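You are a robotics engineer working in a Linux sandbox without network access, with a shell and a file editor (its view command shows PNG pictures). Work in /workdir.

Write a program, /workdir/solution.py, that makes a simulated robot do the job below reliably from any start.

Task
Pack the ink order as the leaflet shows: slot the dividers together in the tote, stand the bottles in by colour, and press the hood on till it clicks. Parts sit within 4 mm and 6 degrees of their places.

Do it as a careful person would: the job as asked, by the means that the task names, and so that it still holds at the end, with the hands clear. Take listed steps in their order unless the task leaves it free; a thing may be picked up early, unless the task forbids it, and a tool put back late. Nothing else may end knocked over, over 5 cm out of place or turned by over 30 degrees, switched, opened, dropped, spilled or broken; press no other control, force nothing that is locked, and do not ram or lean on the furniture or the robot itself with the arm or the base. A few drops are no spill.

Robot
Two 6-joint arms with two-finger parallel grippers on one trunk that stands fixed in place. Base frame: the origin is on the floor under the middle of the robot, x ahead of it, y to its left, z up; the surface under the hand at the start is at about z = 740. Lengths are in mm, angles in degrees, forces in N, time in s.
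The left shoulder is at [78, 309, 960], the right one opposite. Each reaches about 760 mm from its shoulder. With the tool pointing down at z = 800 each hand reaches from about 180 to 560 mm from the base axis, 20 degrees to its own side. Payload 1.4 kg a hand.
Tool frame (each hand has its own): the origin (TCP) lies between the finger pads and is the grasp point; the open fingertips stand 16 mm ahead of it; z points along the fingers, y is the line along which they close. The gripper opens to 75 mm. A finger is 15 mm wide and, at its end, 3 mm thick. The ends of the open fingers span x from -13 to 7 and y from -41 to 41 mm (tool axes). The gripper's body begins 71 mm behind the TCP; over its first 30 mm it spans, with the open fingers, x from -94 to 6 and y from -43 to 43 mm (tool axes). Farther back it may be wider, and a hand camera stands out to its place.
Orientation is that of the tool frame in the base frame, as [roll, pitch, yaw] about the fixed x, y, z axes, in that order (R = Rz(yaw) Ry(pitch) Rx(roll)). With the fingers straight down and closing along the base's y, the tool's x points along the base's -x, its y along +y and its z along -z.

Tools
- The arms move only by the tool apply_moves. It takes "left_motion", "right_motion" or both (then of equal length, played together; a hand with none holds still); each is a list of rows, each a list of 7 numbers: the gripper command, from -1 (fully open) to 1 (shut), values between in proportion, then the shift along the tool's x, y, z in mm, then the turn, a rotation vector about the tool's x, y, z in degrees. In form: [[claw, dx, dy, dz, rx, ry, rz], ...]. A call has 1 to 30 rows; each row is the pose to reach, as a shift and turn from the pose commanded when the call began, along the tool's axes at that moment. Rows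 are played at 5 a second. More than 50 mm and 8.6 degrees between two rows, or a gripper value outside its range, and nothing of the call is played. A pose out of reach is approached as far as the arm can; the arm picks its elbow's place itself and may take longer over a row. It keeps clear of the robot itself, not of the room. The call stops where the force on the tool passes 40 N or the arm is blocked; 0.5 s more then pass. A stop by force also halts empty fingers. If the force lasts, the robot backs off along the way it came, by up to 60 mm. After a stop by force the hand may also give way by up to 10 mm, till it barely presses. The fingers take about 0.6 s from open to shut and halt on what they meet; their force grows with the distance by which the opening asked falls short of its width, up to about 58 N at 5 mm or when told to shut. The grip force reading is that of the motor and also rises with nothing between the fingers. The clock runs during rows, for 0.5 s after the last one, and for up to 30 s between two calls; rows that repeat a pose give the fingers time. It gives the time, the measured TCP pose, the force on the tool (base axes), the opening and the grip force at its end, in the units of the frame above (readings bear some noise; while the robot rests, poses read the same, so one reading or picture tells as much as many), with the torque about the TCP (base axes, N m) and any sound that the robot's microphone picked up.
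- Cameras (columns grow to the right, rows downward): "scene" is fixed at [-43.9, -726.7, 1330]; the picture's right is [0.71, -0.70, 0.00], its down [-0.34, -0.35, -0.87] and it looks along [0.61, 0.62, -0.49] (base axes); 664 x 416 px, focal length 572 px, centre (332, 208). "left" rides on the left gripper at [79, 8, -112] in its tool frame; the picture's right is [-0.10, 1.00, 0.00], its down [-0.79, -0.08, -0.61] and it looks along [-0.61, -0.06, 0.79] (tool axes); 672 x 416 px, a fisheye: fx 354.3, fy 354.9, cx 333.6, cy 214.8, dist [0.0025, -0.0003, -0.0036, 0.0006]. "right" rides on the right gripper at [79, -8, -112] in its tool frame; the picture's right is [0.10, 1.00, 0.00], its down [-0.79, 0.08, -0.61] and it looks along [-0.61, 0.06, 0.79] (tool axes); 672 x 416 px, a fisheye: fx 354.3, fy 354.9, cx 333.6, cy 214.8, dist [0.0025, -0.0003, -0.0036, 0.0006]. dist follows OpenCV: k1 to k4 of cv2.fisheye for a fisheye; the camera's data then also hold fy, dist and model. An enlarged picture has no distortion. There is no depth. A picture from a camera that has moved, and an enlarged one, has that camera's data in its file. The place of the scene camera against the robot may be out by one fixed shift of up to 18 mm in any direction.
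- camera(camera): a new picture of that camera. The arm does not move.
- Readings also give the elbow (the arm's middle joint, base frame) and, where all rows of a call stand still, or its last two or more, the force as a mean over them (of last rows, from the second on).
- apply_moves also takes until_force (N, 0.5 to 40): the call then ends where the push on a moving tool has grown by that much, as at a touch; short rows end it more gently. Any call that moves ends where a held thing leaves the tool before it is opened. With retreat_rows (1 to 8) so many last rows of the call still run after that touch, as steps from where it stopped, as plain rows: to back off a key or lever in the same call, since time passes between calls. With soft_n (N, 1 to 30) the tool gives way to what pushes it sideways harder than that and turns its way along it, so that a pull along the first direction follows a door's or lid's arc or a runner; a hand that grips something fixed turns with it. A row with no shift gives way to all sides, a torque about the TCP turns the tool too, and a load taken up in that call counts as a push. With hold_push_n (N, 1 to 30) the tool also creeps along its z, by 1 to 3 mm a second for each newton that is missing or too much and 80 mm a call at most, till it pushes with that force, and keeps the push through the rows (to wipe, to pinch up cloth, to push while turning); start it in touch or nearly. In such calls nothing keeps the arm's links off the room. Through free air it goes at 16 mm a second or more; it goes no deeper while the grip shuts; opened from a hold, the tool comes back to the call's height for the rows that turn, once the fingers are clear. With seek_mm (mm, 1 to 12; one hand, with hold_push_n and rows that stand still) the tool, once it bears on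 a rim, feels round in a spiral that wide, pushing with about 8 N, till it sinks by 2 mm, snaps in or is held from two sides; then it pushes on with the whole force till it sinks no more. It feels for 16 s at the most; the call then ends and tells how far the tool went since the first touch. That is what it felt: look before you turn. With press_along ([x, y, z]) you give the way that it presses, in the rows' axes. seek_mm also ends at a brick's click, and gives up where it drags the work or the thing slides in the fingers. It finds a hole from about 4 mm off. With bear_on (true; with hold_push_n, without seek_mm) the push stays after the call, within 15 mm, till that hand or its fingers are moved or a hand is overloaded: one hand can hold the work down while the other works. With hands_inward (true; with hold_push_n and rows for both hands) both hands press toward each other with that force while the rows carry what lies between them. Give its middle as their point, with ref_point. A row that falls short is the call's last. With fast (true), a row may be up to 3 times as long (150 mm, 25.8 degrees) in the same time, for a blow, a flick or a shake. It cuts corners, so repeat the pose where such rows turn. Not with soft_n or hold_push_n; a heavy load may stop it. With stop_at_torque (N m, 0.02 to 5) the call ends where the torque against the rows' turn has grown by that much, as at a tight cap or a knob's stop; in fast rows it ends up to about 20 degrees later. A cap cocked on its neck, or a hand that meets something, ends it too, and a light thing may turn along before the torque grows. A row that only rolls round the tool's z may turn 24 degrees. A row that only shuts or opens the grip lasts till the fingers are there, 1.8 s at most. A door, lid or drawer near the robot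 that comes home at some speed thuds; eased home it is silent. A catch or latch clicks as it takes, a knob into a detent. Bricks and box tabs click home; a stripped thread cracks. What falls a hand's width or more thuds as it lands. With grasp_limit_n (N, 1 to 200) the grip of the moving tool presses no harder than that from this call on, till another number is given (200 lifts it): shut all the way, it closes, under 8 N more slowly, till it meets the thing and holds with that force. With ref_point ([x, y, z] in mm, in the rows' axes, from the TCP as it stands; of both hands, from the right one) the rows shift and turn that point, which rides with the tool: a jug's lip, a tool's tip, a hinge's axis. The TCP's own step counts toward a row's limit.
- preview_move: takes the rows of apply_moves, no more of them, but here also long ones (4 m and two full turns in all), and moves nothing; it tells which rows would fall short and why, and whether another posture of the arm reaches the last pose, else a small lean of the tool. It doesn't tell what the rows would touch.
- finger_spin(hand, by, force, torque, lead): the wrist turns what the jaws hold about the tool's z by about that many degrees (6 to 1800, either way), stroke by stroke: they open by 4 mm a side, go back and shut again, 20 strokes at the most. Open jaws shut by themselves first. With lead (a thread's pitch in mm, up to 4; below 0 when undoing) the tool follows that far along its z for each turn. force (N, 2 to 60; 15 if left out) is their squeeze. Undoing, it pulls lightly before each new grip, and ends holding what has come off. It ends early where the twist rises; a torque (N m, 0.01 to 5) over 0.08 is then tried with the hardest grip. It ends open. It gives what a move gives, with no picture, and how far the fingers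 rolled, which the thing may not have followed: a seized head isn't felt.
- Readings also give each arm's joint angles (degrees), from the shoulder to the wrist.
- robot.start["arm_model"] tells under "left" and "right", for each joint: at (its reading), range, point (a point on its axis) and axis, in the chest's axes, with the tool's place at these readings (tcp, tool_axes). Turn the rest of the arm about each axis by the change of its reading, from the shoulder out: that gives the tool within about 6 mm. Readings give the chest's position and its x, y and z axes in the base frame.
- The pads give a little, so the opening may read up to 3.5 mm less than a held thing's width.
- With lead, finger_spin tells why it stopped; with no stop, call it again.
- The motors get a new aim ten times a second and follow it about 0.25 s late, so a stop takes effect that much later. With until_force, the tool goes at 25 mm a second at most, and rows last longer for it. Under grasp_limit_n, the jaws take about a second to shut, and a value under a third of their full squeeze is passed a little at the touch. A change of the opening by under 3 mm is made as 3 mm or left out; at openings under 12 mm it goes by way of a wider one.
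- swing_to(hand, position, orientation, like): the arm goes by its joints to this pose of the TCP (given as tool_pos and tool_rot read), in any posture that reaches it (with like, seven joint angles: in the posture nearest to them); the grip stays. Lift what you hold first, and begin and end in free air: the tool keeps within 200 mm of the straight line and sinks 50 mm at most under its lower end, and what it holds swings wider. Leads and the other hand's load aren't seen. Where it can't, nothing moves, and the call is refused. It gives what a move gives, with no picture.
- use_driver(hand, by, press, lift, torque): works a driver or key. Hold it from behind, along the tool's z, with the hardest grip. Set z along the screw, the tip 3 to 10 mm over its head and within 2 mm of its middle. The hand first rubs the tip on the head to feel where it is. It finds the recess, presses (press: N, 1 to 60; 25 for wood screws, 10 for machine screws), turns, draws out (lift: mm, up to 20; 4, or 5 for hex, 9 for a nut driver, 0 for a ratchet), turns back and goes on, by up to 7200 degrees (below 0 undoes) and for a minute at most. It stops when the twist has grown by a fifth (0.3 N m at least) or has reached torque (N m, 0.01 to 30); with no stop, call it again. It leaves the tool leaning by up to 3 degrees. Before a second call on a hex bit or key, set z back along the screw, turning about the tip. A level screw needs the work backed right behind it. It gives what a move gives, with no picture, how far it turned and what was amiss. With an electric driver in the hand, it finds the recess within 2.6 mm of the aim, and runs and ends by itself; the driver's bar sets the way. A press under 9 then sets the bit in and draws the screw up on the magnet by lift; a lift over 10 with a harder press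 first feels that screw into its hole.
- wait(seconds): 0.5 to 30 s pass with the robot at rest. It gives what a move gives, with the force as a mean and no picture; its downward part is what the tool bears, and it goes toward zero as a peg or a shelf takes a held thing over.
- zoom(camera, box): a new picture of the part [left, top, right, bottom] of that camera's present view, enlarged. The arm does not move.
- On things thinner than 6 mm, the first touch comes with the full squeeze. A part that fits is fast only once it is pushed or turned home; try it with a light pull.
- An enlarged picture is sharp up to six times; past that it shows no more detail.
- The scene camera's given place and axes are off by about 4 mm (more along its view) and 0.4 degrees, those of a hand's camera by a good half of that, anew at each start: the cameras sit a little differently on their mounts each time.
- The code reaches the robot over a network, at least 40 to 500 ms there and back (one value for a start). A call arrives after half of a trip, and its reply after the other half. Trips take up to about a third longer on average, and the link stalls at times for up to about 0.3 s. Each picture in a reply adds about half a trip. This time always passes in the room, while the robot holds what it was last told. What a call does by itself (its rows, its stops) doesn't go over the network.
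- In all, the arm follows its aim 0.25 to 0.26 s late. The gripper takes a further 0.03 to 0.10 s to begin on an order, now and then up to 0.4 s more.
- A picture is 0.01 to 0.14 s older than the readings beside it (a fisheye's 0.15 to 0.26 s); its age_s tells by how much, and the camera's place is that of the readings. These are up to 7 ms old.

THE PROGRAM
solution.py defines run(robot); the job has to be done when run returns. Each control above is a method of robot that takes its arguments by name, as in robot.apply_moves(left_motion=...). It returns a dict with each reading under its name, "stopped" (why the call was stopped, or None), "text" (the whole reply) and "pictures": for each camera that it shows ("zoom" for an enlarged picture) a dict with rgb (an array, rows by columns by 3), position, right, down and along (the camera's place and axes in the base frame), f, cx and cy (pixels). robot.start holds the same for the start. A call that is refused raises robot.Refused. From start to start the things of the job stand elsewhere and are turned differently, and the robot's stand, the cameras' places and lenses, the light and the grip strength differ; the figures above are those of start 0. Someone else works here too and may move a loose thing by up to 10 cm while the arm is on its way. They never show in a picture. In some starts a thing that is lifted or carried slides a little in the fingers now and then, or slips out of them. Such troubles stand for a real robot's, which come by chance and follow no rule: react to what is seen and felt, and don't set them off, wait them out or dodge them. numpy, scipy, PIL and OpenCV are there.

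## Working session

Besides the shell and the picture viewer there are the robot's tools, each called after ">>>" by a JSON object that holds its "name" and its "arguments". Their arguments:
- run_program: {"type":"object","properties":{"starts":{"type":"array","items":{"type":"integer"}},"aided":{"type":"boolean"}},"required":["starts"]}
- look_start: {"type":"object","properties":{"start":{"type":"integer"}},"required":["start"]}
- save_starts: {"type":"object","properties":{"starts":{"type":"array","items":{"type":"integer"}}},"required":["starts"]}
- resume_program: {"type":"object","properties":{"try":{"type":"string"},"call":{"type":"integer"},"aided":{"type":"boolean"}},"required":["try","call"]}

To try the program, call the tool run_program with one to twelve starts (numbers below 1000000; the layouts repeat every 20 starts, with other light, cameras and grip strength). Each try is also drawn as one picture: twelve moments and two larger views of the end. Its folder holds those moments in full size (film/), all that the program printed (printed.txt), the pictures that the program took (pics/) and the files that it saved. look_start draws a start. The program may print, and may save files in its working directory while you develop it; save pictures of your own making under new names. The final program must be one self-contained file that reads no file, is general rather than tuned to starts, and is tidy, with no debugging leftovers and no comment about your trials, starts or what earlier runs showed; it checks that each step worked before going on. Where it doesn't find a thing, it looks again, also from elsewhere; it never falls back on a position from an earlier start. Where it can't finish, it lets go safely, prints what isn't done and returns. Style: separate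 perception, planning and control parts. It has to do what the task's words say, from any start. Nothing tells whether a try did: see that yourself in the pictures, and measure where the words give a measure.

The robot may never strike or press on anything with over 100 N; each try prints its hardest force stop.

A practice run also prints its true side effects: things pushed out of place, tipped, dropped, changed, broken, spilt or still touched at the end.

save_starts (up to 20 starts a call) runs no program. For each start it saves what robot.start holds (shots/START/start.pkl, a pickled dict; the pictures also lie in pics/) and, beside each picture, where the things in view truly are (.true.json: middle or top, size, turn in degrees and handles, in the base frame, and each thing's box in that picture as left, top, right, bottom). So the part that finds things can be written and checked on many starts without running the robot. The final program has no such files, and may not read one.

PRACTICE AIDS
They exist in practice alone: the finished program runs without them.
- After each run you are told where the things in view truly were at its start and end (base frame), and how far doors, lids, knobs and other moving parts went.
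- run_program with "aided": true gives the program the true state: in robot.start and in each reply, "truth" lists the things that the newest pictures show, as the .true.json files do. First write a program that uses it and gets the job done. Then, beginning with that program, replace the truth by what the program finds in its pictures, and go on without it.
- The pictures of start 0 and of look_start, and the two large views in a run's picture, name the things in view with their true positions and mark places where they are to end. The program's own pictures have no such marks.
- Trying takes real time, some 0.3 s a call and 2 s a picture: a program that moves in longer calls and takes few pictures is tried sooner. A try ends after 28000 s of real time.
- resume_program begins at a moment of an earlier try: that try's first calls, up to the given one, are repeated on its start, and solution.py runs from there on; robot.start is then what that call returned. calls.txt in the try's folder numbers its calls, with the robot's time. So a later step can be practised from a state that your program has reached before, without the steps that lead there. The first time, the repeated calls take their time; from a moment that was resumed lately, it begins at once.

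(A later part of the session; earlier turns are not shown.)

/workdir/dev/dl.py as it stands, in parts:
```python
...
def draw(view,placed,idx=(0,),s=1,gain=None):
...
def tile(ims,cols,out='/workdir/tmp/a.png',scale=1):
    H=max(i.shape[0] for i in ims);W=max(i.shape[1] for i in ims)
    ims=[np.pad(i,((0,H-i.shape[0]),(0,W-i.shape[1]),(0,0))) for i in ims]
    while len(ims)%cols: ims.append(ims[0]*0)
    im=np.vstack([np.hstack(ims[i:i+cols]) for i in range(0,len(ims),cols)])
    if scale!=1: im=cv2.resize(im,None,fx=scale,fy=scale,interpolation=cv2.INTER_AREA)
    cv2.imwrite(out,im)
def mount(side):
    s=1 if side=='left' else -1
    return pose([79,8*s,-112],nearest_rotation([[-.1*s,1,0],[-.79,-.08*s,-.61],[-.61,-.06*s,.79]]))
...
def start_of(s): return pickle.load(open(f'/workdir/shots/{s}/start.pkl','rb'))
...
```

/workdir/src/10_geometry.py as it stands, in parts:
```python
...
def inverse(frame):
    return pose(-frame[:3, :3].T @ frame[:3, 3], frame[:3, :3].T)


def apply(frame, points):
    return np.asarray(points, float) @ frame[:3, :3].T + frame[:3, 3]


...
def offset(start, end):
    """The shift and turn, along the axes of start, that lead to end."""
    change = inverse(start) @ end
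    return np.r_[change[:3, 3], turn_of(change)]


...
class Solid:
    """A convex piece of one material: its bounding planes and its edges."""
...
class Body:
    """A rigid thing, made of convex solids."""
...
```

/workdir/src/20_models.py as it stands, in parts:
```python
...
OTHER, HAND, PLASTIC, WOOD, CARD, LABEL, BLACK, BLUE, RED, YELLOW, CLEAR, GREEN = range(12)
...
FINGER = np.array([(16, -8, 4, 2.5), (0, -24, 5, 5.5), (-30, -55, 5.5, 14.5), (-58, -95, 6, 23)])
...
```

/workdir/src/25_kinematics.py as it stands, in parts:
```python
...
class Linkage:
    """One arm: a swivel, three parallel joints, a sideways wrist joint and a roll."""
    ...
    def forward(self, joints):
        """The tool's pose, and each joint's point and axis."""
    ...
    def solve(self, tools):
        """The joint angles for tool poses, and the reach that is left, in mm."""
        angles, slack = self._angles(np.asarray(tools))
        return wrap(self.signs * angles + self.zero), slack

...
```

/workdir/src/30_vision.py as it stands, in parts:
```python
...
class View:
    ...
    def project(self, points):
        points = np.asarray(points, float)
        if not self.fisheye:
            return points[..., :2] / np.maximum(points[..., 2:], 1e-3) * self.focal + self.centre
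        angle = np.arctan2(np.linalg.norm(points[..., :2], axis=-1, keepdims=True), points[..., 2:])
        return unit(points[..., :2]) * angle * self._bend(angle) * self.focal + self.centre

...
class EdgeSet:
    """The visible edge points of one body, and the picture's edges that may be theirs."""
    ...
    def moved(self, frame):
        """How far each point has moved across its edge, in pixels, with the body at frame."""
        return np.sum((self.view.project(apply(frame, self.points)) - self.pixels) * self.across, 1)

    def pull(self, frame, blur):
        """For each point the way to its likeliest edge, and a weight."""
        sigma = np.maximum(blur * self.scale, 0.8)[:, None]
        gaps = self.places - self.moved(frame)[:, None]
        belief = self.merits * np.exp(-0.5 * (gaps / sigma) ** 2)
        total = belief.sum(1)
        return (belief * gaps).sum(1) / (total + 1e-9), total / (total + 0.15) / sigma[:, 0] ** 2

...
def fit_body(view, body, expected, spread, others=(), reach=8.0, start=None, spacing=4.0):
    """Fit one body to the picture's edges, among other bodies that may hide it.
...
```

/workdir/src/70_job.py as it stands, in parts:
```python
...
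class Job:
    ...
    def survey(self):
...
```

View /workdir/tmp/a.png

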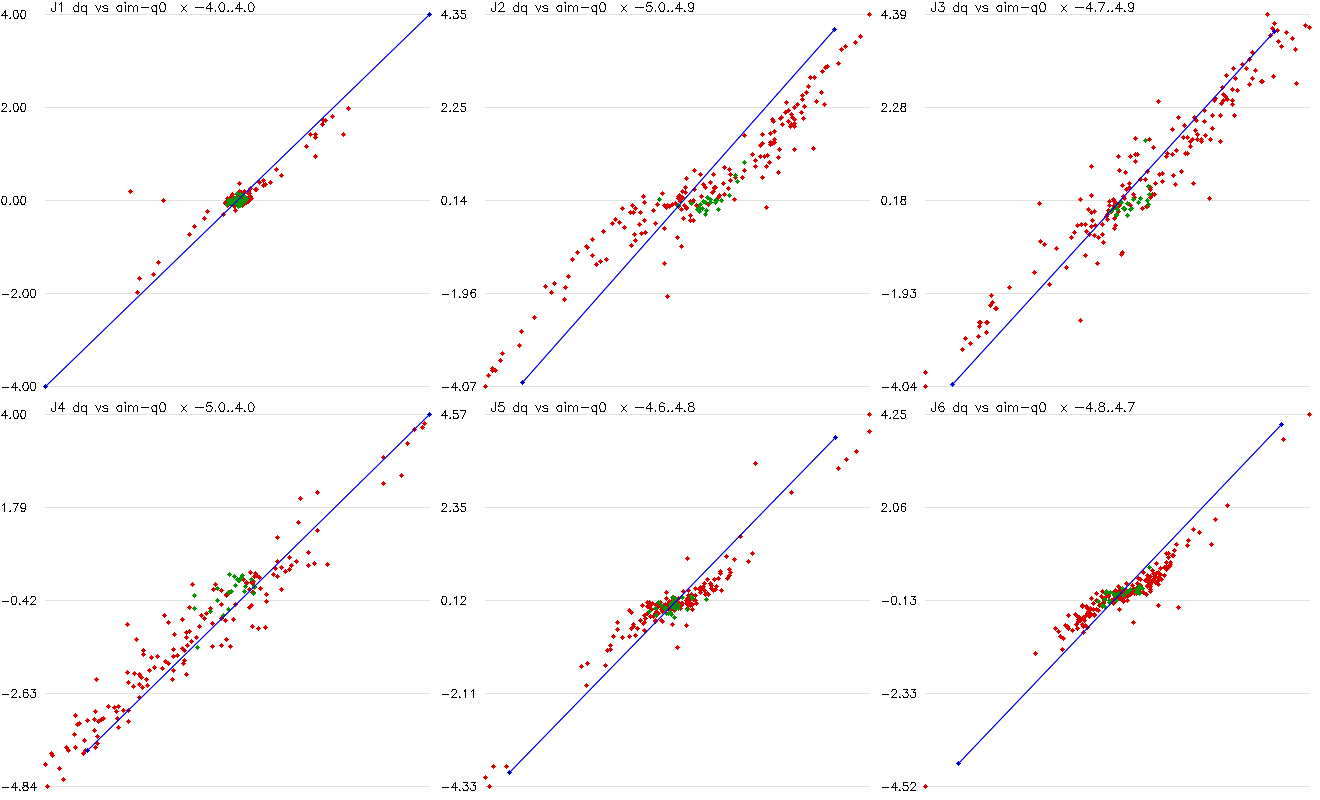

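```bash
cd /workdir && cat > tmp/fr2.py <<'E'
import sys;sys.path.insert(0,'dev')
from dl import *
L=Linkage(start_of(1),'left')
ev=[e for e in pickle.load(open(glob.glob(f'runs/{sys.argv[1]}*/ev.pkl')[0],'rb')) if e[1]=='left' and e[0]=='play']
prev=None
for e in ev[int(sys.argv[2]):int(sys.argv[3])]:
    _,_,t,q0,aims,q1,ja,F,st,load=e
    a=aims[-1];ja=np.delete(np.array(ja),2)
    d=L.forward(a)[0][:3,3]-L.forward(q1)[0][:3,3]
    print(f'{t:4.0f} n{len(aims):2d} b{q1[2]-L.zero[2]:3.0f} J4{q1[3]:4.0f} J5{q1[4]:4.0f} da',(a-prev if prev is not None else a*0)[:5].round(1),'dq',(q1-q0)[:5].round(1),'lag',(a-q1)[:5].round(1),'sum%.1f'%(a-q1)[1:4].sum(),'xyz',d.round(0),'jr',np.abs(ja-q1).max().round(1))
    prev=a
E
python tmp/fr2.py 012_start1 3 60 | sed 's/  */ /g'
```

```text
 26 n19 b116 J4 0 J5 91 da [-0. 0. 0. -0. 0.] dq [ 15.5 -19.9 60.8 -58.6 2.6] lag [ 0.4 -0.9 0.8 -1. 0.3] sum-1.1 xyz [ 1. -2. 4.] jr 0.1
 28 n 5 b117 J4 -4 J5 91 da [-0.1 4.4 0.8 -3.4 -1.1] dq [ 0.1 2.8 1.3 -3.8 -0.5] lag [ 0.1 0.6 0.3 -0.5 -0.3] sum0.5 xyz [-1. -2. -5.] jr 0.1
 32 n 9 b120 J4 -11 J5 91 da [-0. 5.2 2.6 -7.6 1.1] dq [ 0.1 5.1 2.5 -7.3 0.4] lag [ 0.1 0.7 0.4 -0.7 0.4] sum0.4 xyz [-2. 0. -5.] jr 0.0
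 33 n 2 b120 J4 -12 J5 92 da [ 0. 0.7 -0.3 -1. 0.1] dq [ 0. 0.7 0.1 -1.4 0.3] lag [ 0.2 0.6 -0. -0.2 0.2] sum0.4 xyz [-1. -1. -4.] jr 0.1
 34 n 2 b120 J4 -12 J5 92 da [ 0. -0. 0. 0. -0.] dq [-0. -0.1 0.1 0.1 -0. ] lag [ 0.2 0.6 0. -0.2 0.2] sum0.3 xyz [-1. -1. -3.] jr 0.1
 36 n 5 b117 J4 -4 J5 92 da [-0.2 -7.1 -3.4 9.2 0.2] dq [-0.1 -5.8 -2.7 8.4 0. ] lag [ 0.1 -0.7 -0.6 0.6 0.4] sum-0.8 xyz [3. 1. 7.] jr 0.1
 42 n30 b 28 J4 59 J5 52 da [ 22.6 48.3 -90. 63.2 -40.8] dq [ 22.3 46.4 -89.4 62.8 -39.9] lag [ 0.3 1.2 -1.2 1. -0.5] sum0.9 xyz [-2. -4. -5.] jr 0.4
 45 n 3 b 27 J4 60 J5 51 da [ 1.1 1.7 0.3 0.3 -1. ] dq [ 1.1 1.9 -0.1 0.7 -1.1] lag [ 0.3 0.8 -0.4 0.4 -0.5] sum0.8 xyz [-3. -3. -5.] jr 0.1
 47 n 3 b 27 J4 59 J5 51 da [-0.1 1.8 0.1 -2.1 0.2] dq [-0. 2. -0.7 -0.6 0. ] lag [ 0.2 0.6 0.3 -1. -0.3] sum-0.1 xyz [ 1. -3. -6.] jr 0.1
 49 n 2 b 28 J4 58 J5 52 da [-0.1 0.4 0.3 0.3 1.5] dq [-0.1 0.2 1. -0.9 0.8] lag [ 0.2 0.8 -0.5 0.1 0.4] sum0.4 xyz [-0. -1. -6.] jr 0.2
 51 n 5 b 27 J4 58 J5 55 da [ 1.4 -0.4 0.2 -0.3 3.9] dq [ 1.4 0.1 -0.6 0.2 3.5] lag [ 0.2 0.3 0.3 -0.4 0.8] sum0.2 xyz [-0. 0. -5.] jr 0.2
 53 n 4 b 28 J4 56 J5 56 da [ 0.3 2.6 -0. -1.3 0.6] dq [ 0.3 2.1 0.8 -1.9 0.8] lag [ 0.2 0.8 -0.5 0.1 0.6] sum0.4 xyz [-1. -0. -6.] jr 0.2
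 56 n 5 b 28 J4 55 J5 56 da [-0.1 -0.4 2.9 -3.2 -0.2] dq [-0. 0.8 0.2 -1. -0. ] lag [ 0.1 -0.4 2.2 -2.1 0.4] sum-0.3 xyz [-0. 0. -6.] jr 0.1
 58 n 5 b 32 J4 51 J5 55 da [-0.1 0.8 2.7 -3.6 -0.1] dq [-0. -0.3 4.1 -4.2 -0.5] lag [ 0.1 0.7 0.8 -1.4 0.8] sum0.1 xyz [ 1. 1. -10.] jr 0.2
 60 n 2 b 34 J4 50 J5 56 da [ 0. 0. -0. 0. -0.] dq [-0. -0.2 1.5 -1.6 0.1] lag [ 0.1 0.9 -0.7 0.1 0.7] sum0.3 xyz [ 1. 1. -5.] jr 0.1
 61 n 6 b 25 J4 59 J5 55 da [ 0. -1.3 -8.2 9.7 -1.1] dq [ 0. -1.3 -8.8 9.4 -0.2] lag [ 0.1 0.9 -0.1 0.5 -0.2] sum1.3 xyz [-4. -0. -9.] jr 0.1
 69 n31 b 97 J4 27 J5 89 da [-30.2 -47.1 73.1 -33.1 34. ] dq [-29.7 -45.2 72.4 -32. 33.5] lag [-0.3 -1. 0.6 -0.6 0.3] sum-1.0 xyz [0. 3. 4.] jr 0.1
 72 n 5 b100 J4 23 J5 89 da [-1.8 3.4 2.1 -3.7 -0.2] dq [-2. 1.9 2.5 -3.7 -0.1] lag [-0.1 0.5 0.2 -0.6 0.1] sum0.2 xyz [-0. 1. -4.] jr 0.1
 74 n 9 b103 J4 16 J5 89 da [ 0.1 3.7 3.2 -7.5 -0.9] dq [ 0.1 3.5 3.1 -7.7 -0.4] lag [-0.1 0.7 0.4 -0.5 -0.4] sum0.6 xyz [-3. -0. -6.] jr 0.1
 76 n 2 b103 J4 15 J5 89 da [ 0.1 0.3 0.5 -0.7 1. ] dq [-0. 0.4 0.4 -0.7 0.1] lag [ 0. 0.6 0.5 -0.6 0.4] sum0.5 xyz [-3. 1. -5.] jr 0.1
 77 n 2 b103 J4 15 J5 89 da [ 0. -0. -0. 0. -0.] dq [ 0.1 -0. -0. 0.1 0.2] lag [-0.1 0.6 0.5 -0.6 0.2] sum0.5 xyz [-3. 1. -5.] jr 0.1
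 79 n 5 b100 J4 23 J5 89 da [-0.1 -5.5 -4.2 8.4 0.1] dq [-0.1 -4.1 -3.2 7.4 0.2] lag [-0.1 -0.9 -0.6 0.4 0.1] sum-1.0 xyz [3. 2. 8.] jr 0.1
 86 n31 b 43 J4 61 J5 68 da [ 36.4 28.9 -56. 37.6 -21.5] dq [ 36. 27.5 -56.7 38.2 -21. ] lag [ 0.3 0.5 0.2 -0.1 -0.3] sum0.6 xyz [-2. -3. -5.] jr 0.1
 88 n 3 b 44 J4 59 J5 68 da [-0.1 1.9 0.3 -2.2 -0.2] dq [ 0.1 1.7 0.3 -1.8 -0.3] lag [ 0.2 0.8 -0. -0.2 -0.4] sum0.5 xyz [-2. -3. -6.] jr 0.1
 89 n 2 b 44 J4 59 J5 68 da [-0. -0.4 0.9 0.3 0.2] dq [ 0. 0.1 0. 0.1 -0. ] lag [ 0.2 0.3 0.8 -0.1 -0.2] sum1.0 xyz [-5. -0. -6.] jr 0.1
 92 n 5 b 47 J4 55 J5 68 da [ 0. -0.2 3.7 -3.6 0.8] dq [-0. 0.3 3.6 -3.3 0.2] lag [ 0.2 -0.2 0.9 -0.4 0.3] sum0.3 xyz [-2. 0. -3.] jr 0.1
 94 n 2 b 48 J4 55 J5 69 da [-0. -0.4 -0.3 0.3 0.7] dq [ 0. -0.1 0.7 -0.5 0.4] lag [ 0.2 -0.5 0. 0.4 0.7] sum-0.2 xyz [-1. 1. 4.] jr 0.1
 96 n 6 b 48 J4 55 J5 73 da [ 2.2 0.8 -0.3 -0.7 4.1] dq [ 2. 0.1 -0.4 -0. 4.6] lag [ 0.3 0.2 0.1 -0.3 0.3] sum0.0 xyz [-1. -2. -2.] jr 0.1
 98 n 4 b 48 J4 53 J5 73 da [-0.1 2.7 0.1 -1.6 -0.2] dq [-0. 1.8 0.5 -1.7 -0.1] lag [ 0.2 1.1 -0.3 -0.2 0.2] sum0.6 xyz [-1. -1. -8.] jr 0.2
 101 n 4 b 48 J4 52 J5 73 da [-0.1 2.5 -0.3 -1.6 -0.2] dq [-0. 2.4 0.3 -1.6 0.1] lag [ 0.2 1.2 -0.8 -0.1 -0. ] sum0.2 xyz [ 1. -2. -6.] jr 0.1
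 103 n 4 b 49 J4 50 J5 73 da [-0. 0.8 1.8 -2.7 -0.7] dq [-0. 1. 0.2 -1.4 -0.4] lag [ 0.1 0.9 0.7 -1.5 -0.3] sum0.1 xyz [ -1. -2. -10.] jr 0.1
 104 n 2 b 49 J4 50 J5 73 da [ 0. 0. -0. 0. -0.] dq [-0. 0.1 0.2 -0.3 -0. ] lag [ 0.2 0.8 0.5 -1.2 -0.3] sum0.1 xyz [-1. -2. -9.] jr 0.1
 106 n 6 b 42 J4 58 J5 73 da [-0.1 -3.7 -7.5 10.2 -0.1] dq [-0.1 -2.1 -6.4 8.5 -0. ] lag [ 0.1 -0.8 -0.6 0.5 -0.4] sum-0.9 xyz [ 1. -3. 10.] jr 0.1
 117 n31 b105 J4 7 J5 102 da [-14. -36.9 64. -51.9 29.8] dq [-13.6 -36.8 62.9 -50.9 28.9] lag [-0.2 -0.9 0.5 -0.6 0.5] sum-1.0 xyz [1. 2. 5.] jr 0.1
 120 n 5 b107 J4 5 J5 102 da [ 2. 3.4 1.4 -3. -0.2] dq [ 1.8 1.8 1.5 -2.9 0.3] lag [ 0.1 0.6 0.4 -0.6 -0.1] sum0.4 xyz [-2. -1. -5.] jr 0.1
 122 n 9 b110 J4 -3 J5 102 da [-0.1 4.4 3. -7.4 -0.2] dq [-0.1 4.2 3. -7.4 -0.1] lag [ 0.1 0.7 0.4 -0.6 -0.1] sum0.5 xyz [-2. -1. -6.] jr 0.1
 124 n 3 b110 J4 -4 J5 102 da [-0.1 0.3 0.5 -1.3 0.2] dq [-0.1 0.3 0.5 -1.2 0. ] lag [ 0.1 0.6 0.5 -0.8 0. ] sum0.3 xyz [-2. 0. -5.] jr 0.1
 125 n 2 b111 J4 -4 J5 102 da [ 0. -0. 0. 0. -0.] dq [ 0. -0.1 0.2 -0.3 0.2] lag [-0.1 0.6 0.3 -0.5 -0.2] sum0.4 xyz [-2. 1. -5.] jr 0.1
 127 n 5 b108 J4 3 J5 102 da [ 0.2 -6.3 -3.6 8.6 0.6] dq [ 0. -4.8 -2.6 7.4 0.1] lag [ 0.1 -0.9 -0.7 0.7 0.3] sum-0.9 xyz [ 3. -1. 9.] jr 0.1
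 132 n22 b 36 J4 47 J5 112 da [ 23.1 36.3 -72.1 43.4 10.2] dq [ 22.9 34.4 -72.3 43.8 10. ] lag [ 0.4 0.9 -0.6 0.3 0.5] sum0.6 xyz [-1. -2. -6.] jr 0.2
 134 n 4 b 39 J4 44 J5 112 da [-0.1 -0.4 4. -3.5 0.2] dq [ 0. 0.4 3.5 -3. 0.4] lag [ 0.2 0.1 -0.1 -0.3 0.3] sum-0.3 xyz [ 0. -2. 1.] jr 0.1
 136 n 3 b 41 J4 43 J5 112 da [-0. -3.3 1.8 -1.4 -0.2] dq [-0. -2. 1.6 -1.2 -0. ] lag [ 0.2 -1.3 0.1 -0.5 0.1] sum-1.7 xyz [ 1. -3. 13.] jr 0.1
 138 n 5 b 44 J4 40 J5 112 da [-0. 0.4 3.8 -3.8 -0.1] dq [-0. 0.2 3. -3.2 -0. ] lag [ 0.2 -1.1 1. -1.1 -0. ] sum-1.2 xyz [ 0. -2. 6.] jr 0.1
 140 n 6 b 49 J4 34 J5 112 da [-0. -0. 4.2 -4.4 -0.1] dq [-0. -0.1 5.1 -5.3 0.1] lag [ 0.2 -1. 0.1 -0.2 -0.2] sum-1.2 xyz [ 0. -3. 9.] jr 0.1
 143 n 5 b 52 J4 31 J5 112 da [-0. -0.1 3.3 -3.9 -0.6] dq [ 0. -0.1 2.8 -3.4 -0.4] lag [ 0.1 -1. 0.6 -0.8 -0.3] sum-1.3 xyz [ 1. -3. 8.] jr 0.1
 145 n 4 b 53 J4 29 J5 112 da [ 0. 2.2 1.6 -3. 0.2] dq [-0.1 0.3 1.5 -2.3 0. ] lag [ 0.2 0.9 0.7 -1.5 -0.1] sum0.1 xyz [ -1. -2. -11.] jr 0.1
 147 n 5 b 56 J4 24 J5 112 da [-0. 2.8 1.9 -3.7 0.1] dq [ 0. 2.3 2.5 -4.6 0.2] lag [ 0.1 1.5 0.1 -0.6 -0.2] sum1.0 xyz [ -3. -1. -14.] jr 0.1
 149 n 2 b 55 J4 24 J5 112 da [ 0. -0. 0. 0. -0.] dq [ 0. 0.7 -0.2 0.1 -0.1] lag [ 0.1 0.8 0.2 -0.7 -0.1] sum0.3 xyz [-1. -2. -7.] jr 0.1
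 151 n 6 b 51 J4 32 J5 112 da [-0.1 -4.8 -5.4 9. 0.2] dq [-0. -2.8 -4.4 7.6 0.1] lag [ 0.1 -1.2 -0.8 0.7 -0. ] sum-1.3 xyz [ 2. -3. 15.] jr 0.1
 155 n19 b110 J4 5 J5 97 da [-29.8 -38.5 60.5 -28.5 -15.2] dq [-29.4 -38.7 59.1 -27.1 -14.9] lag [-0.3 -1. 0.6 -0.7 -0.3] sum-1.0 xyz [0. 2. 4.] jr 0.1
 157 n 4 b110 J4 2 J5 99 da [ 0.1 4.7 -0.3 -2.3 1.7] dq [ 0.1 3. 0.2 -2.3 1.2] lag [-0.3 0.7 0. -0.5 0.2] sum0.2 xyz [ 1. 3. -4.] jr 0.1
 160 n 8 b112 J4 -5 J5 98 da [ 0.1 5. 2.2 -6.8 -1.1] dq [ 0. 4.9 2. -7. -0.4] lag [-0.1 0.8 0.2 -0.5 -0.5] sum0.5 xyz [-2. -0. -6.] jr 0.1
 161 n 2 b112 J4 -5 J5 98 da [ 0.1 0.7 -0.3 -0.4 -0.1] dq [ 0.2 0.7 0. -0.2 -0. ] lag [-0.1 0.7 0. -0.5 -0.6] sum0.1 xyz [ 0. -1. -4.] jr 0.1
 162 n 2 b112 J4 -5 J5 98 da [ 0. -0. 0. 0. -0.] dq [-0.1 -0.1 -0. 0. -0.2] lag [-0. 0.7 -0. -0.5 -0.4] sum0.2 xyz [ 0. -1. -4.] jr 0.1
 164 n 5 b109 J4 3 J5 98 da [ 0. -6.5 -3.4 8.8 0. ] dq [-0.1 -4.9 -2.9 7.9 -0.3] lag [ 0.1 -0.8 -0.5 0.4 -0.1] sum-0.9 xyz [ 3. -1. 8.] jr 0.1
 168 n17 b 57 J4 35 J5 109 da [ 24.7 25.7 -52.5 32.2 11.6] dq [ 24.4 24.1 -52.4 32.2 11. ] lag [ 0.4 0.8 -0.6 0.4 0.5] sum0.6 xyz [-1. -2. -4.] jr 0.2
 170 n 3 b 57 J4 33 J5 109 da [-0.1 1.7 0.3 -2.4 0.2] dq [ 0. 1.4 -0.3 -1.9 0. ] lag [ 0.2 0.9 0.1 -0.3 0.5] sum0.8 xyz [-1. -0. -9.] jr 0.2
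```

```bash
cd /workdir && export OMP_NUM_THREADS=1 && cat > tmp/t12.py <<'E'
import sys;sys.path.insert(0,'tmp')
from t10 import *
ims=[]
for s,k in((1,2),(7,6),(12,0)):
    side,v,rep,G=survey(s)[k];M=inverse(mount(side));im=np.clip(255*(v.rgb[:,:,::-1]/255)**.55,0,255).astype(np.uint8)
    im=cv2.resize(im[470:672,200:470],None,fx=4,fy=4,interpolation=cv2.INTER_CUBIC) if s==1 else cv2.resize(im[470:672,200:335],None,fx=4,fy=4,interpolation=cv2.INTER_CUBIC)
    w=rep[side+'_grip_width']/2;print(w)
    for sg in(-1,1):
        for col,f in(((0,255,0),lambda z,a,b,t:(a,sg*w,z)),((0,0,255),lambda z,a,b,t:(b,sg*w,z)),((255,0,0),lambda z,a,b,t:(b,sg*(w+t),z)),((0,255,255),lambda z,a,b,t:(a,sg*(w+t),z))):
            p=(v.project(apply(M,[f(*r) for r in FINGER[:3]]))+.5-[200,470])*4
            cv2.polylines(im,[p.astype(np.int32)],False,col,1,cv2.LINE_AA)
    ims.append(im)
cv2.imwrite('tmp/a.png',cv2.resize(np.hstack(ims),None,fx=.7,fy=.7,interpolation=cv2.INTER_AREA))
E
python tmp/t12.py
```

```text
37.5
37.55
37.55
```

View /workdir/tmp/a.png

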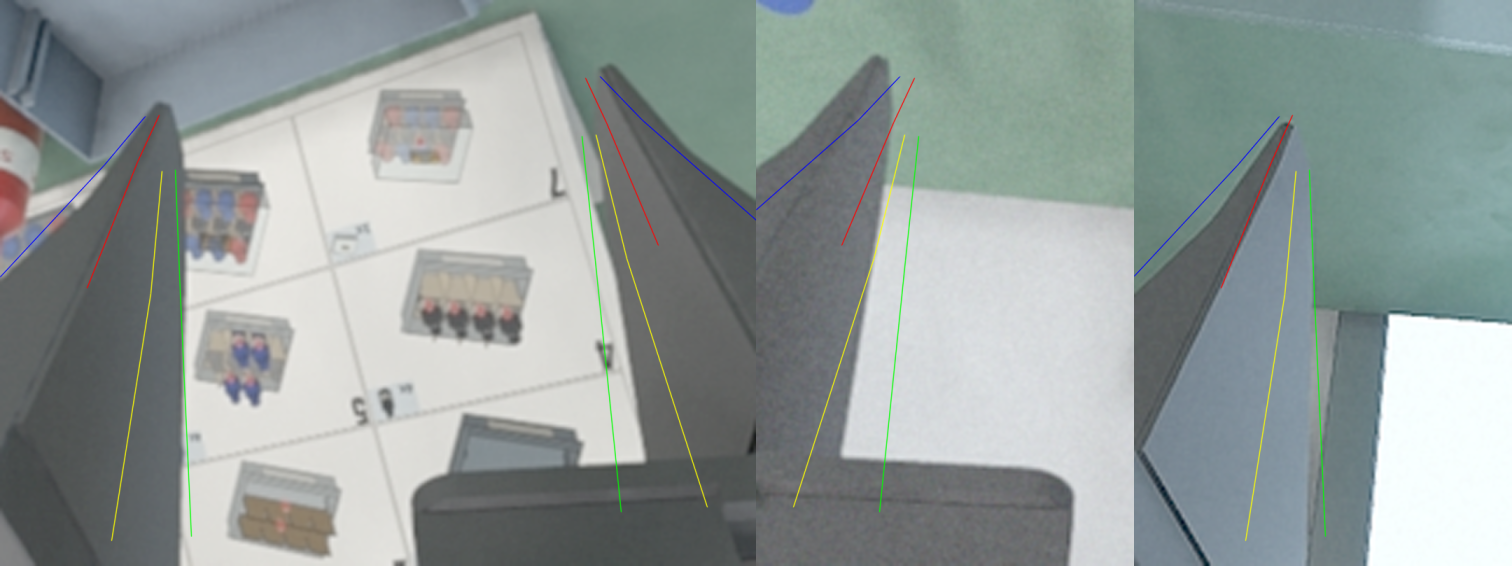

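```bash
cd /workdir && export OMP_NUM_THREADS=1 && cat > tmp/t13.py <<'E'
import sys;sys.path.insert(0,'tmp')
from t10 import *
def make(z0,a0,b0,t0,a1,b1,t1,a2,b2,t2):
    S=[(z0,a0,b0,t0),(0,a1,b1,t1),(-24,a2,b2,t2)]
    return Body([Solid([(x,s*y,z) for z,x0,x1,t in pair for x in(x0,x1) for y in(37.5,37.5+t)],CLEAR) for s in(-1,1) for pair in zip(S,S[1:])])
P=dict(z0=16,a0=-8,b0=4,t0=2.5,a1=-24,b1=5,t1=5.5,a2=-49,b2=5.4,t2=12.7)
G=[];meta=[]
for s in range(0,20):
    S=survey(s)
    for side,ks in(('left',(0,1,2)),('right',(6,7))):
        vs=[S[k][1] for k in ks];M=inverse(mount(side))
        fs=[fit_body(v,make(**P),M,[2.5,2.5,2.5,.15,.15,.15],(),8,spacing=2.) for v in vs]
        if s<6: print(s,side,*[f'{offset(M,f.frame)[:3].round(1)} {f.support:.2f} n{f.points}' for f in fs])
        G.append([vs,max(fs,key=lambda f:f.support).frame,()]);meta.append(M)
D=np.array([offset(M,g[1]) for M,g in zip(meta,G)]);print(D.mean(0),D.std(0))
for it in range(5):
    fr=[g[1] for g in G]
    # shape step with poses held, then pose step with a prior
    B=make(**P);keys=list(P)[1:];H=np.eye(len(keys));g=np.zeros(len(keys))
    from scipy.spatial import cKDTree
    for (vs,T,_) in G:
        for v in vs:
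            e=EdgeSet(v,[(B,T)],0,2.5,2.0)
            if len(e.points)<10: continue
            gaps,w=e.pull(T,1. if it<2 else .5);now=e.moved(T);p0=e.points.copy();J=[]
            z=p0[:,2];zs=[-24,0,P['z0']]
            I=lambda Q,n:np.interp(z,zs,[Q[n+'2'],Q[n+'1'],Q[n+'0']])
            u=(p0[:,0]-I(P,'a'))/(I(P,'b')-I(P,'a'));ww=(np.abs(p0[:,1])-37.5)/I(P,'t')
            for k in keys:
                Q={**P,k:P[k]+.01};e.points=np.c_[I(Q,'a')+u*(I(Q,'b')-I(Q,'a')),np.sign(p0[:,1])*(37.5+ww*I(Q,'t')),z];J.append((e.moved(T)-now)/.01)
            J=np.array(J);H+=(J*w)@J.T;g+=J@(w*gaps)
    for k,d in zip(keys,np.linalg.solve(H,g)): P[k]+=d
    sup=[]
    for gg,M in zip(G,meta):
        f=max((fit_body(v,make(**P),M,[2.5,2.5,2.5,.15,.15,.15],(),4,start=gg[1],spacing=2.) for v in gg[0]),key=lambda f:f.support);gg[1]=f.frame;sup.append(f.support)
    D=np.array([offset(M,g[1]) for M,g in zip(meta,G)]);print({k:round(float(v),1) for k,v in P.items()},D.mean(0),D.std(0),np.mean(sup).round(2))
tile([cv2.resize(draw(G[i][0][0],[(make(**P),G[i][1])],s=3)[470*3:,200*3:470*3],None,fx=.6,fy=.6) for i in (2,3,15,24,30,39)],3)
for i in range(12):
    print(*[f'{offset(meta[i],f.frame)[:3].round(1)} {f.support:.2f}' for f in [fit_body(v,make(**P),meta[i],[2.5,2.5,2.5,.15,.15,.15],(),8,spacing=2.) for v in G[i][0]]])
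E
python tmp/t13.py
```

```text
0 left [ 0.3  0.7 -2.3] 0.34 n291 [ 0.4  0.8 -2.8] 0.36 n291 [ 0.3  0.8 -1.6] 0.37 n290
0 right [-0.7  1.5 -1.2] 0.29 n292 [-1.1  1.5 -0.3] 0.33 n292
1 left [ 1.6  2.2 -1.6] 0.31 n290 [ 1.4  2.1 -1.3] 0.29 n290 [ 1.6  2.1 -0.7] 0.31 n290
1 right [ 0.6 -1.6 -2.3] 0.35 n290 [ 0.3 -1.4 -0.1] 0.32 n290
2 left [ 2.9 -2.6 -4.5] 0.31 n292 [-0.2 -1.6 -0.6] 0.24 n292 [-0.3 -1.4  0.7] 0.29 n292
2 right [-1.   0.8  0.4] 0.33 n292 [-1.2  0.8  0.4] 0.34 n292
3 left [ 2.8  0.1 -3.4] 0.35 n291 [ 2.6 -0.  -2.7] 0.35 n291 [ 2.6  0.1 -2.1] 0.34 n291
3 right [ 0.8  0.8 -2.1] 0.32 n292 [ 1.5  1.2 -3.3] 0.29 n292
4 left [-0.6 -0.4 -2.6] 0.33 n292 [-0.6 -0.5 -3.9] 0.30 n292 [-0.6 -0.5 -2.7] 0.32 n292
4 right [ 1.2 -1.3 -3.3] 0.31 n291 [ 1.3 -1.3 -3.6] 0.33 n291
5 left [ 1.7  0.7 -3.6] 0.36 n291 [ 1.5  0.7 -2.1] 0.34 n291 [ 1.9  0.8 -1.3] 0.36 n291
5 right [ 1.8 -0.8  0.2] 0.34 n290 [ 2.5 -0.7  2. ] 0.35 n290
[ 0.95  0.08 -1.72 -0.01  0.01 -0.  ] [1.74 1.48 1.87 0.02 0.02 0.02]
{'z0': 16.0, 'a0': -9.9, 'b0': 3.6, 't0': 3.6, 'a1': -20.6, 'b1': 5.6, 't1': 4.1, 'a2': -48.9, 'b2': 5.5, 't2': 12.6} [ 0.82  0.1  -1.62  0.    0.01 -0.  ] [1.76 1.5  1.88 0.03 0.02 0.02] 0.37
{'z0': 16.0, 'a0': -10.3, 'b0': 4.1, 't0': 3.4, 'a1': -19.5, 'b1': 5.7, 't1': 4.0, 'a2': -48.7, 'b2': 5.6, 't2': 12.5} [ 0.67  0.09 -1.41 -0.    0.01 -0.  ] [1.76 1.49 1.78 0.03 0.02 0.02] 0.38
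{'z0': 16.0, 'a0': -9.5, 'b0': 4.4, 't0': 3.2, 'a1': -19.7, 'b1': 5.5, 't1': 4.3, 'a2': -48.6, 'b2': 5.5, 't2': 12.4} [ 0.59  0.09 -1.32 -0.    0.02 -0.  ] [1.74 1.5  1.77 0.03 0.02 0.02] 0.38
{'z0': 16.0, 'a0': -9.0, 'b0': 4.7, 't0': 3.0, 'a1': -19.7, 'b1': 5.6, 't1': 4.3, 'a2': -48.6, 'b2': 5.4, 't2': 12.3} [ 0.53  0.1  -1.33 -0.    0.01 -0.  ] [1.73 1.5  1.81 0.03 0.02 0.02] 0.39
{'z0': 16.0, 'a0': -8.9, 'b0': 4.9, 't0': 2.9, 'a1': -19.6, 'b1': 5.6, 't1': 4.4, 'a2': -48.6, 'b2': 5.4, 't2': 12.2} [ 0.48  0.09 -1.31 -0.    0.01 -0.  ] [1.72 1.5  1.81 0.03 0.02 0.02] 0.39
[-0.5  0.7 -1.7] 0.39 [-0.5  0.7 -2.1] 0.42 [-0.5  0.8 -1.4] 0.43
[-1.3  1.5 -0.2] 0.35 [-1.7  1.5  0.6] 0.37
[ 1.3  2.1 -1.3] 0.35 [ 1.1  2.2 -0.7] 0.32 [0.9 2.2 0.5] 0.34
[ 0.1 -1.5 -1. ] 0.40 [-0.  -1.5 -0.6] 0.39
[ 2.4 -2.6 -3.2] 0.36 [ 2.  -2.6 -2.1] 0.35 [-1.2 -1.3  2.1] 0.31
[-1.3  0.8  0.7] 0.37 [-1.4  0.8  0.6] 0.36
[ 2.2  0.  -2.9] 0.41 [ 2.  -0.1 -2.4] 0.40 [ 2.1  0.  -2.2] 0.40
[ 1.   1.4 -2.9] 0.39 [ 1.3  1.4 -3.3] 0.35
[-1.3 -0.4 -2.5] 0.40 [-1.4 -0.5 -2.1] 0.34 [-1.3 -0.5 -1.9] 0.37
[ 0.7 -1.3 -3.1] 0.36 [ 0.6 -1.3 -3. ] 0.38
[ 1.3  0.8 -2.8] 0.38 [ 1.1  0.7 -1.4] 0.39 [ 1.1  0.8 -1. ] 0.42
[ 1.2 -0.9  2.4] 0.39 [ 1.3 -0.8  2.3] 0.40
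```

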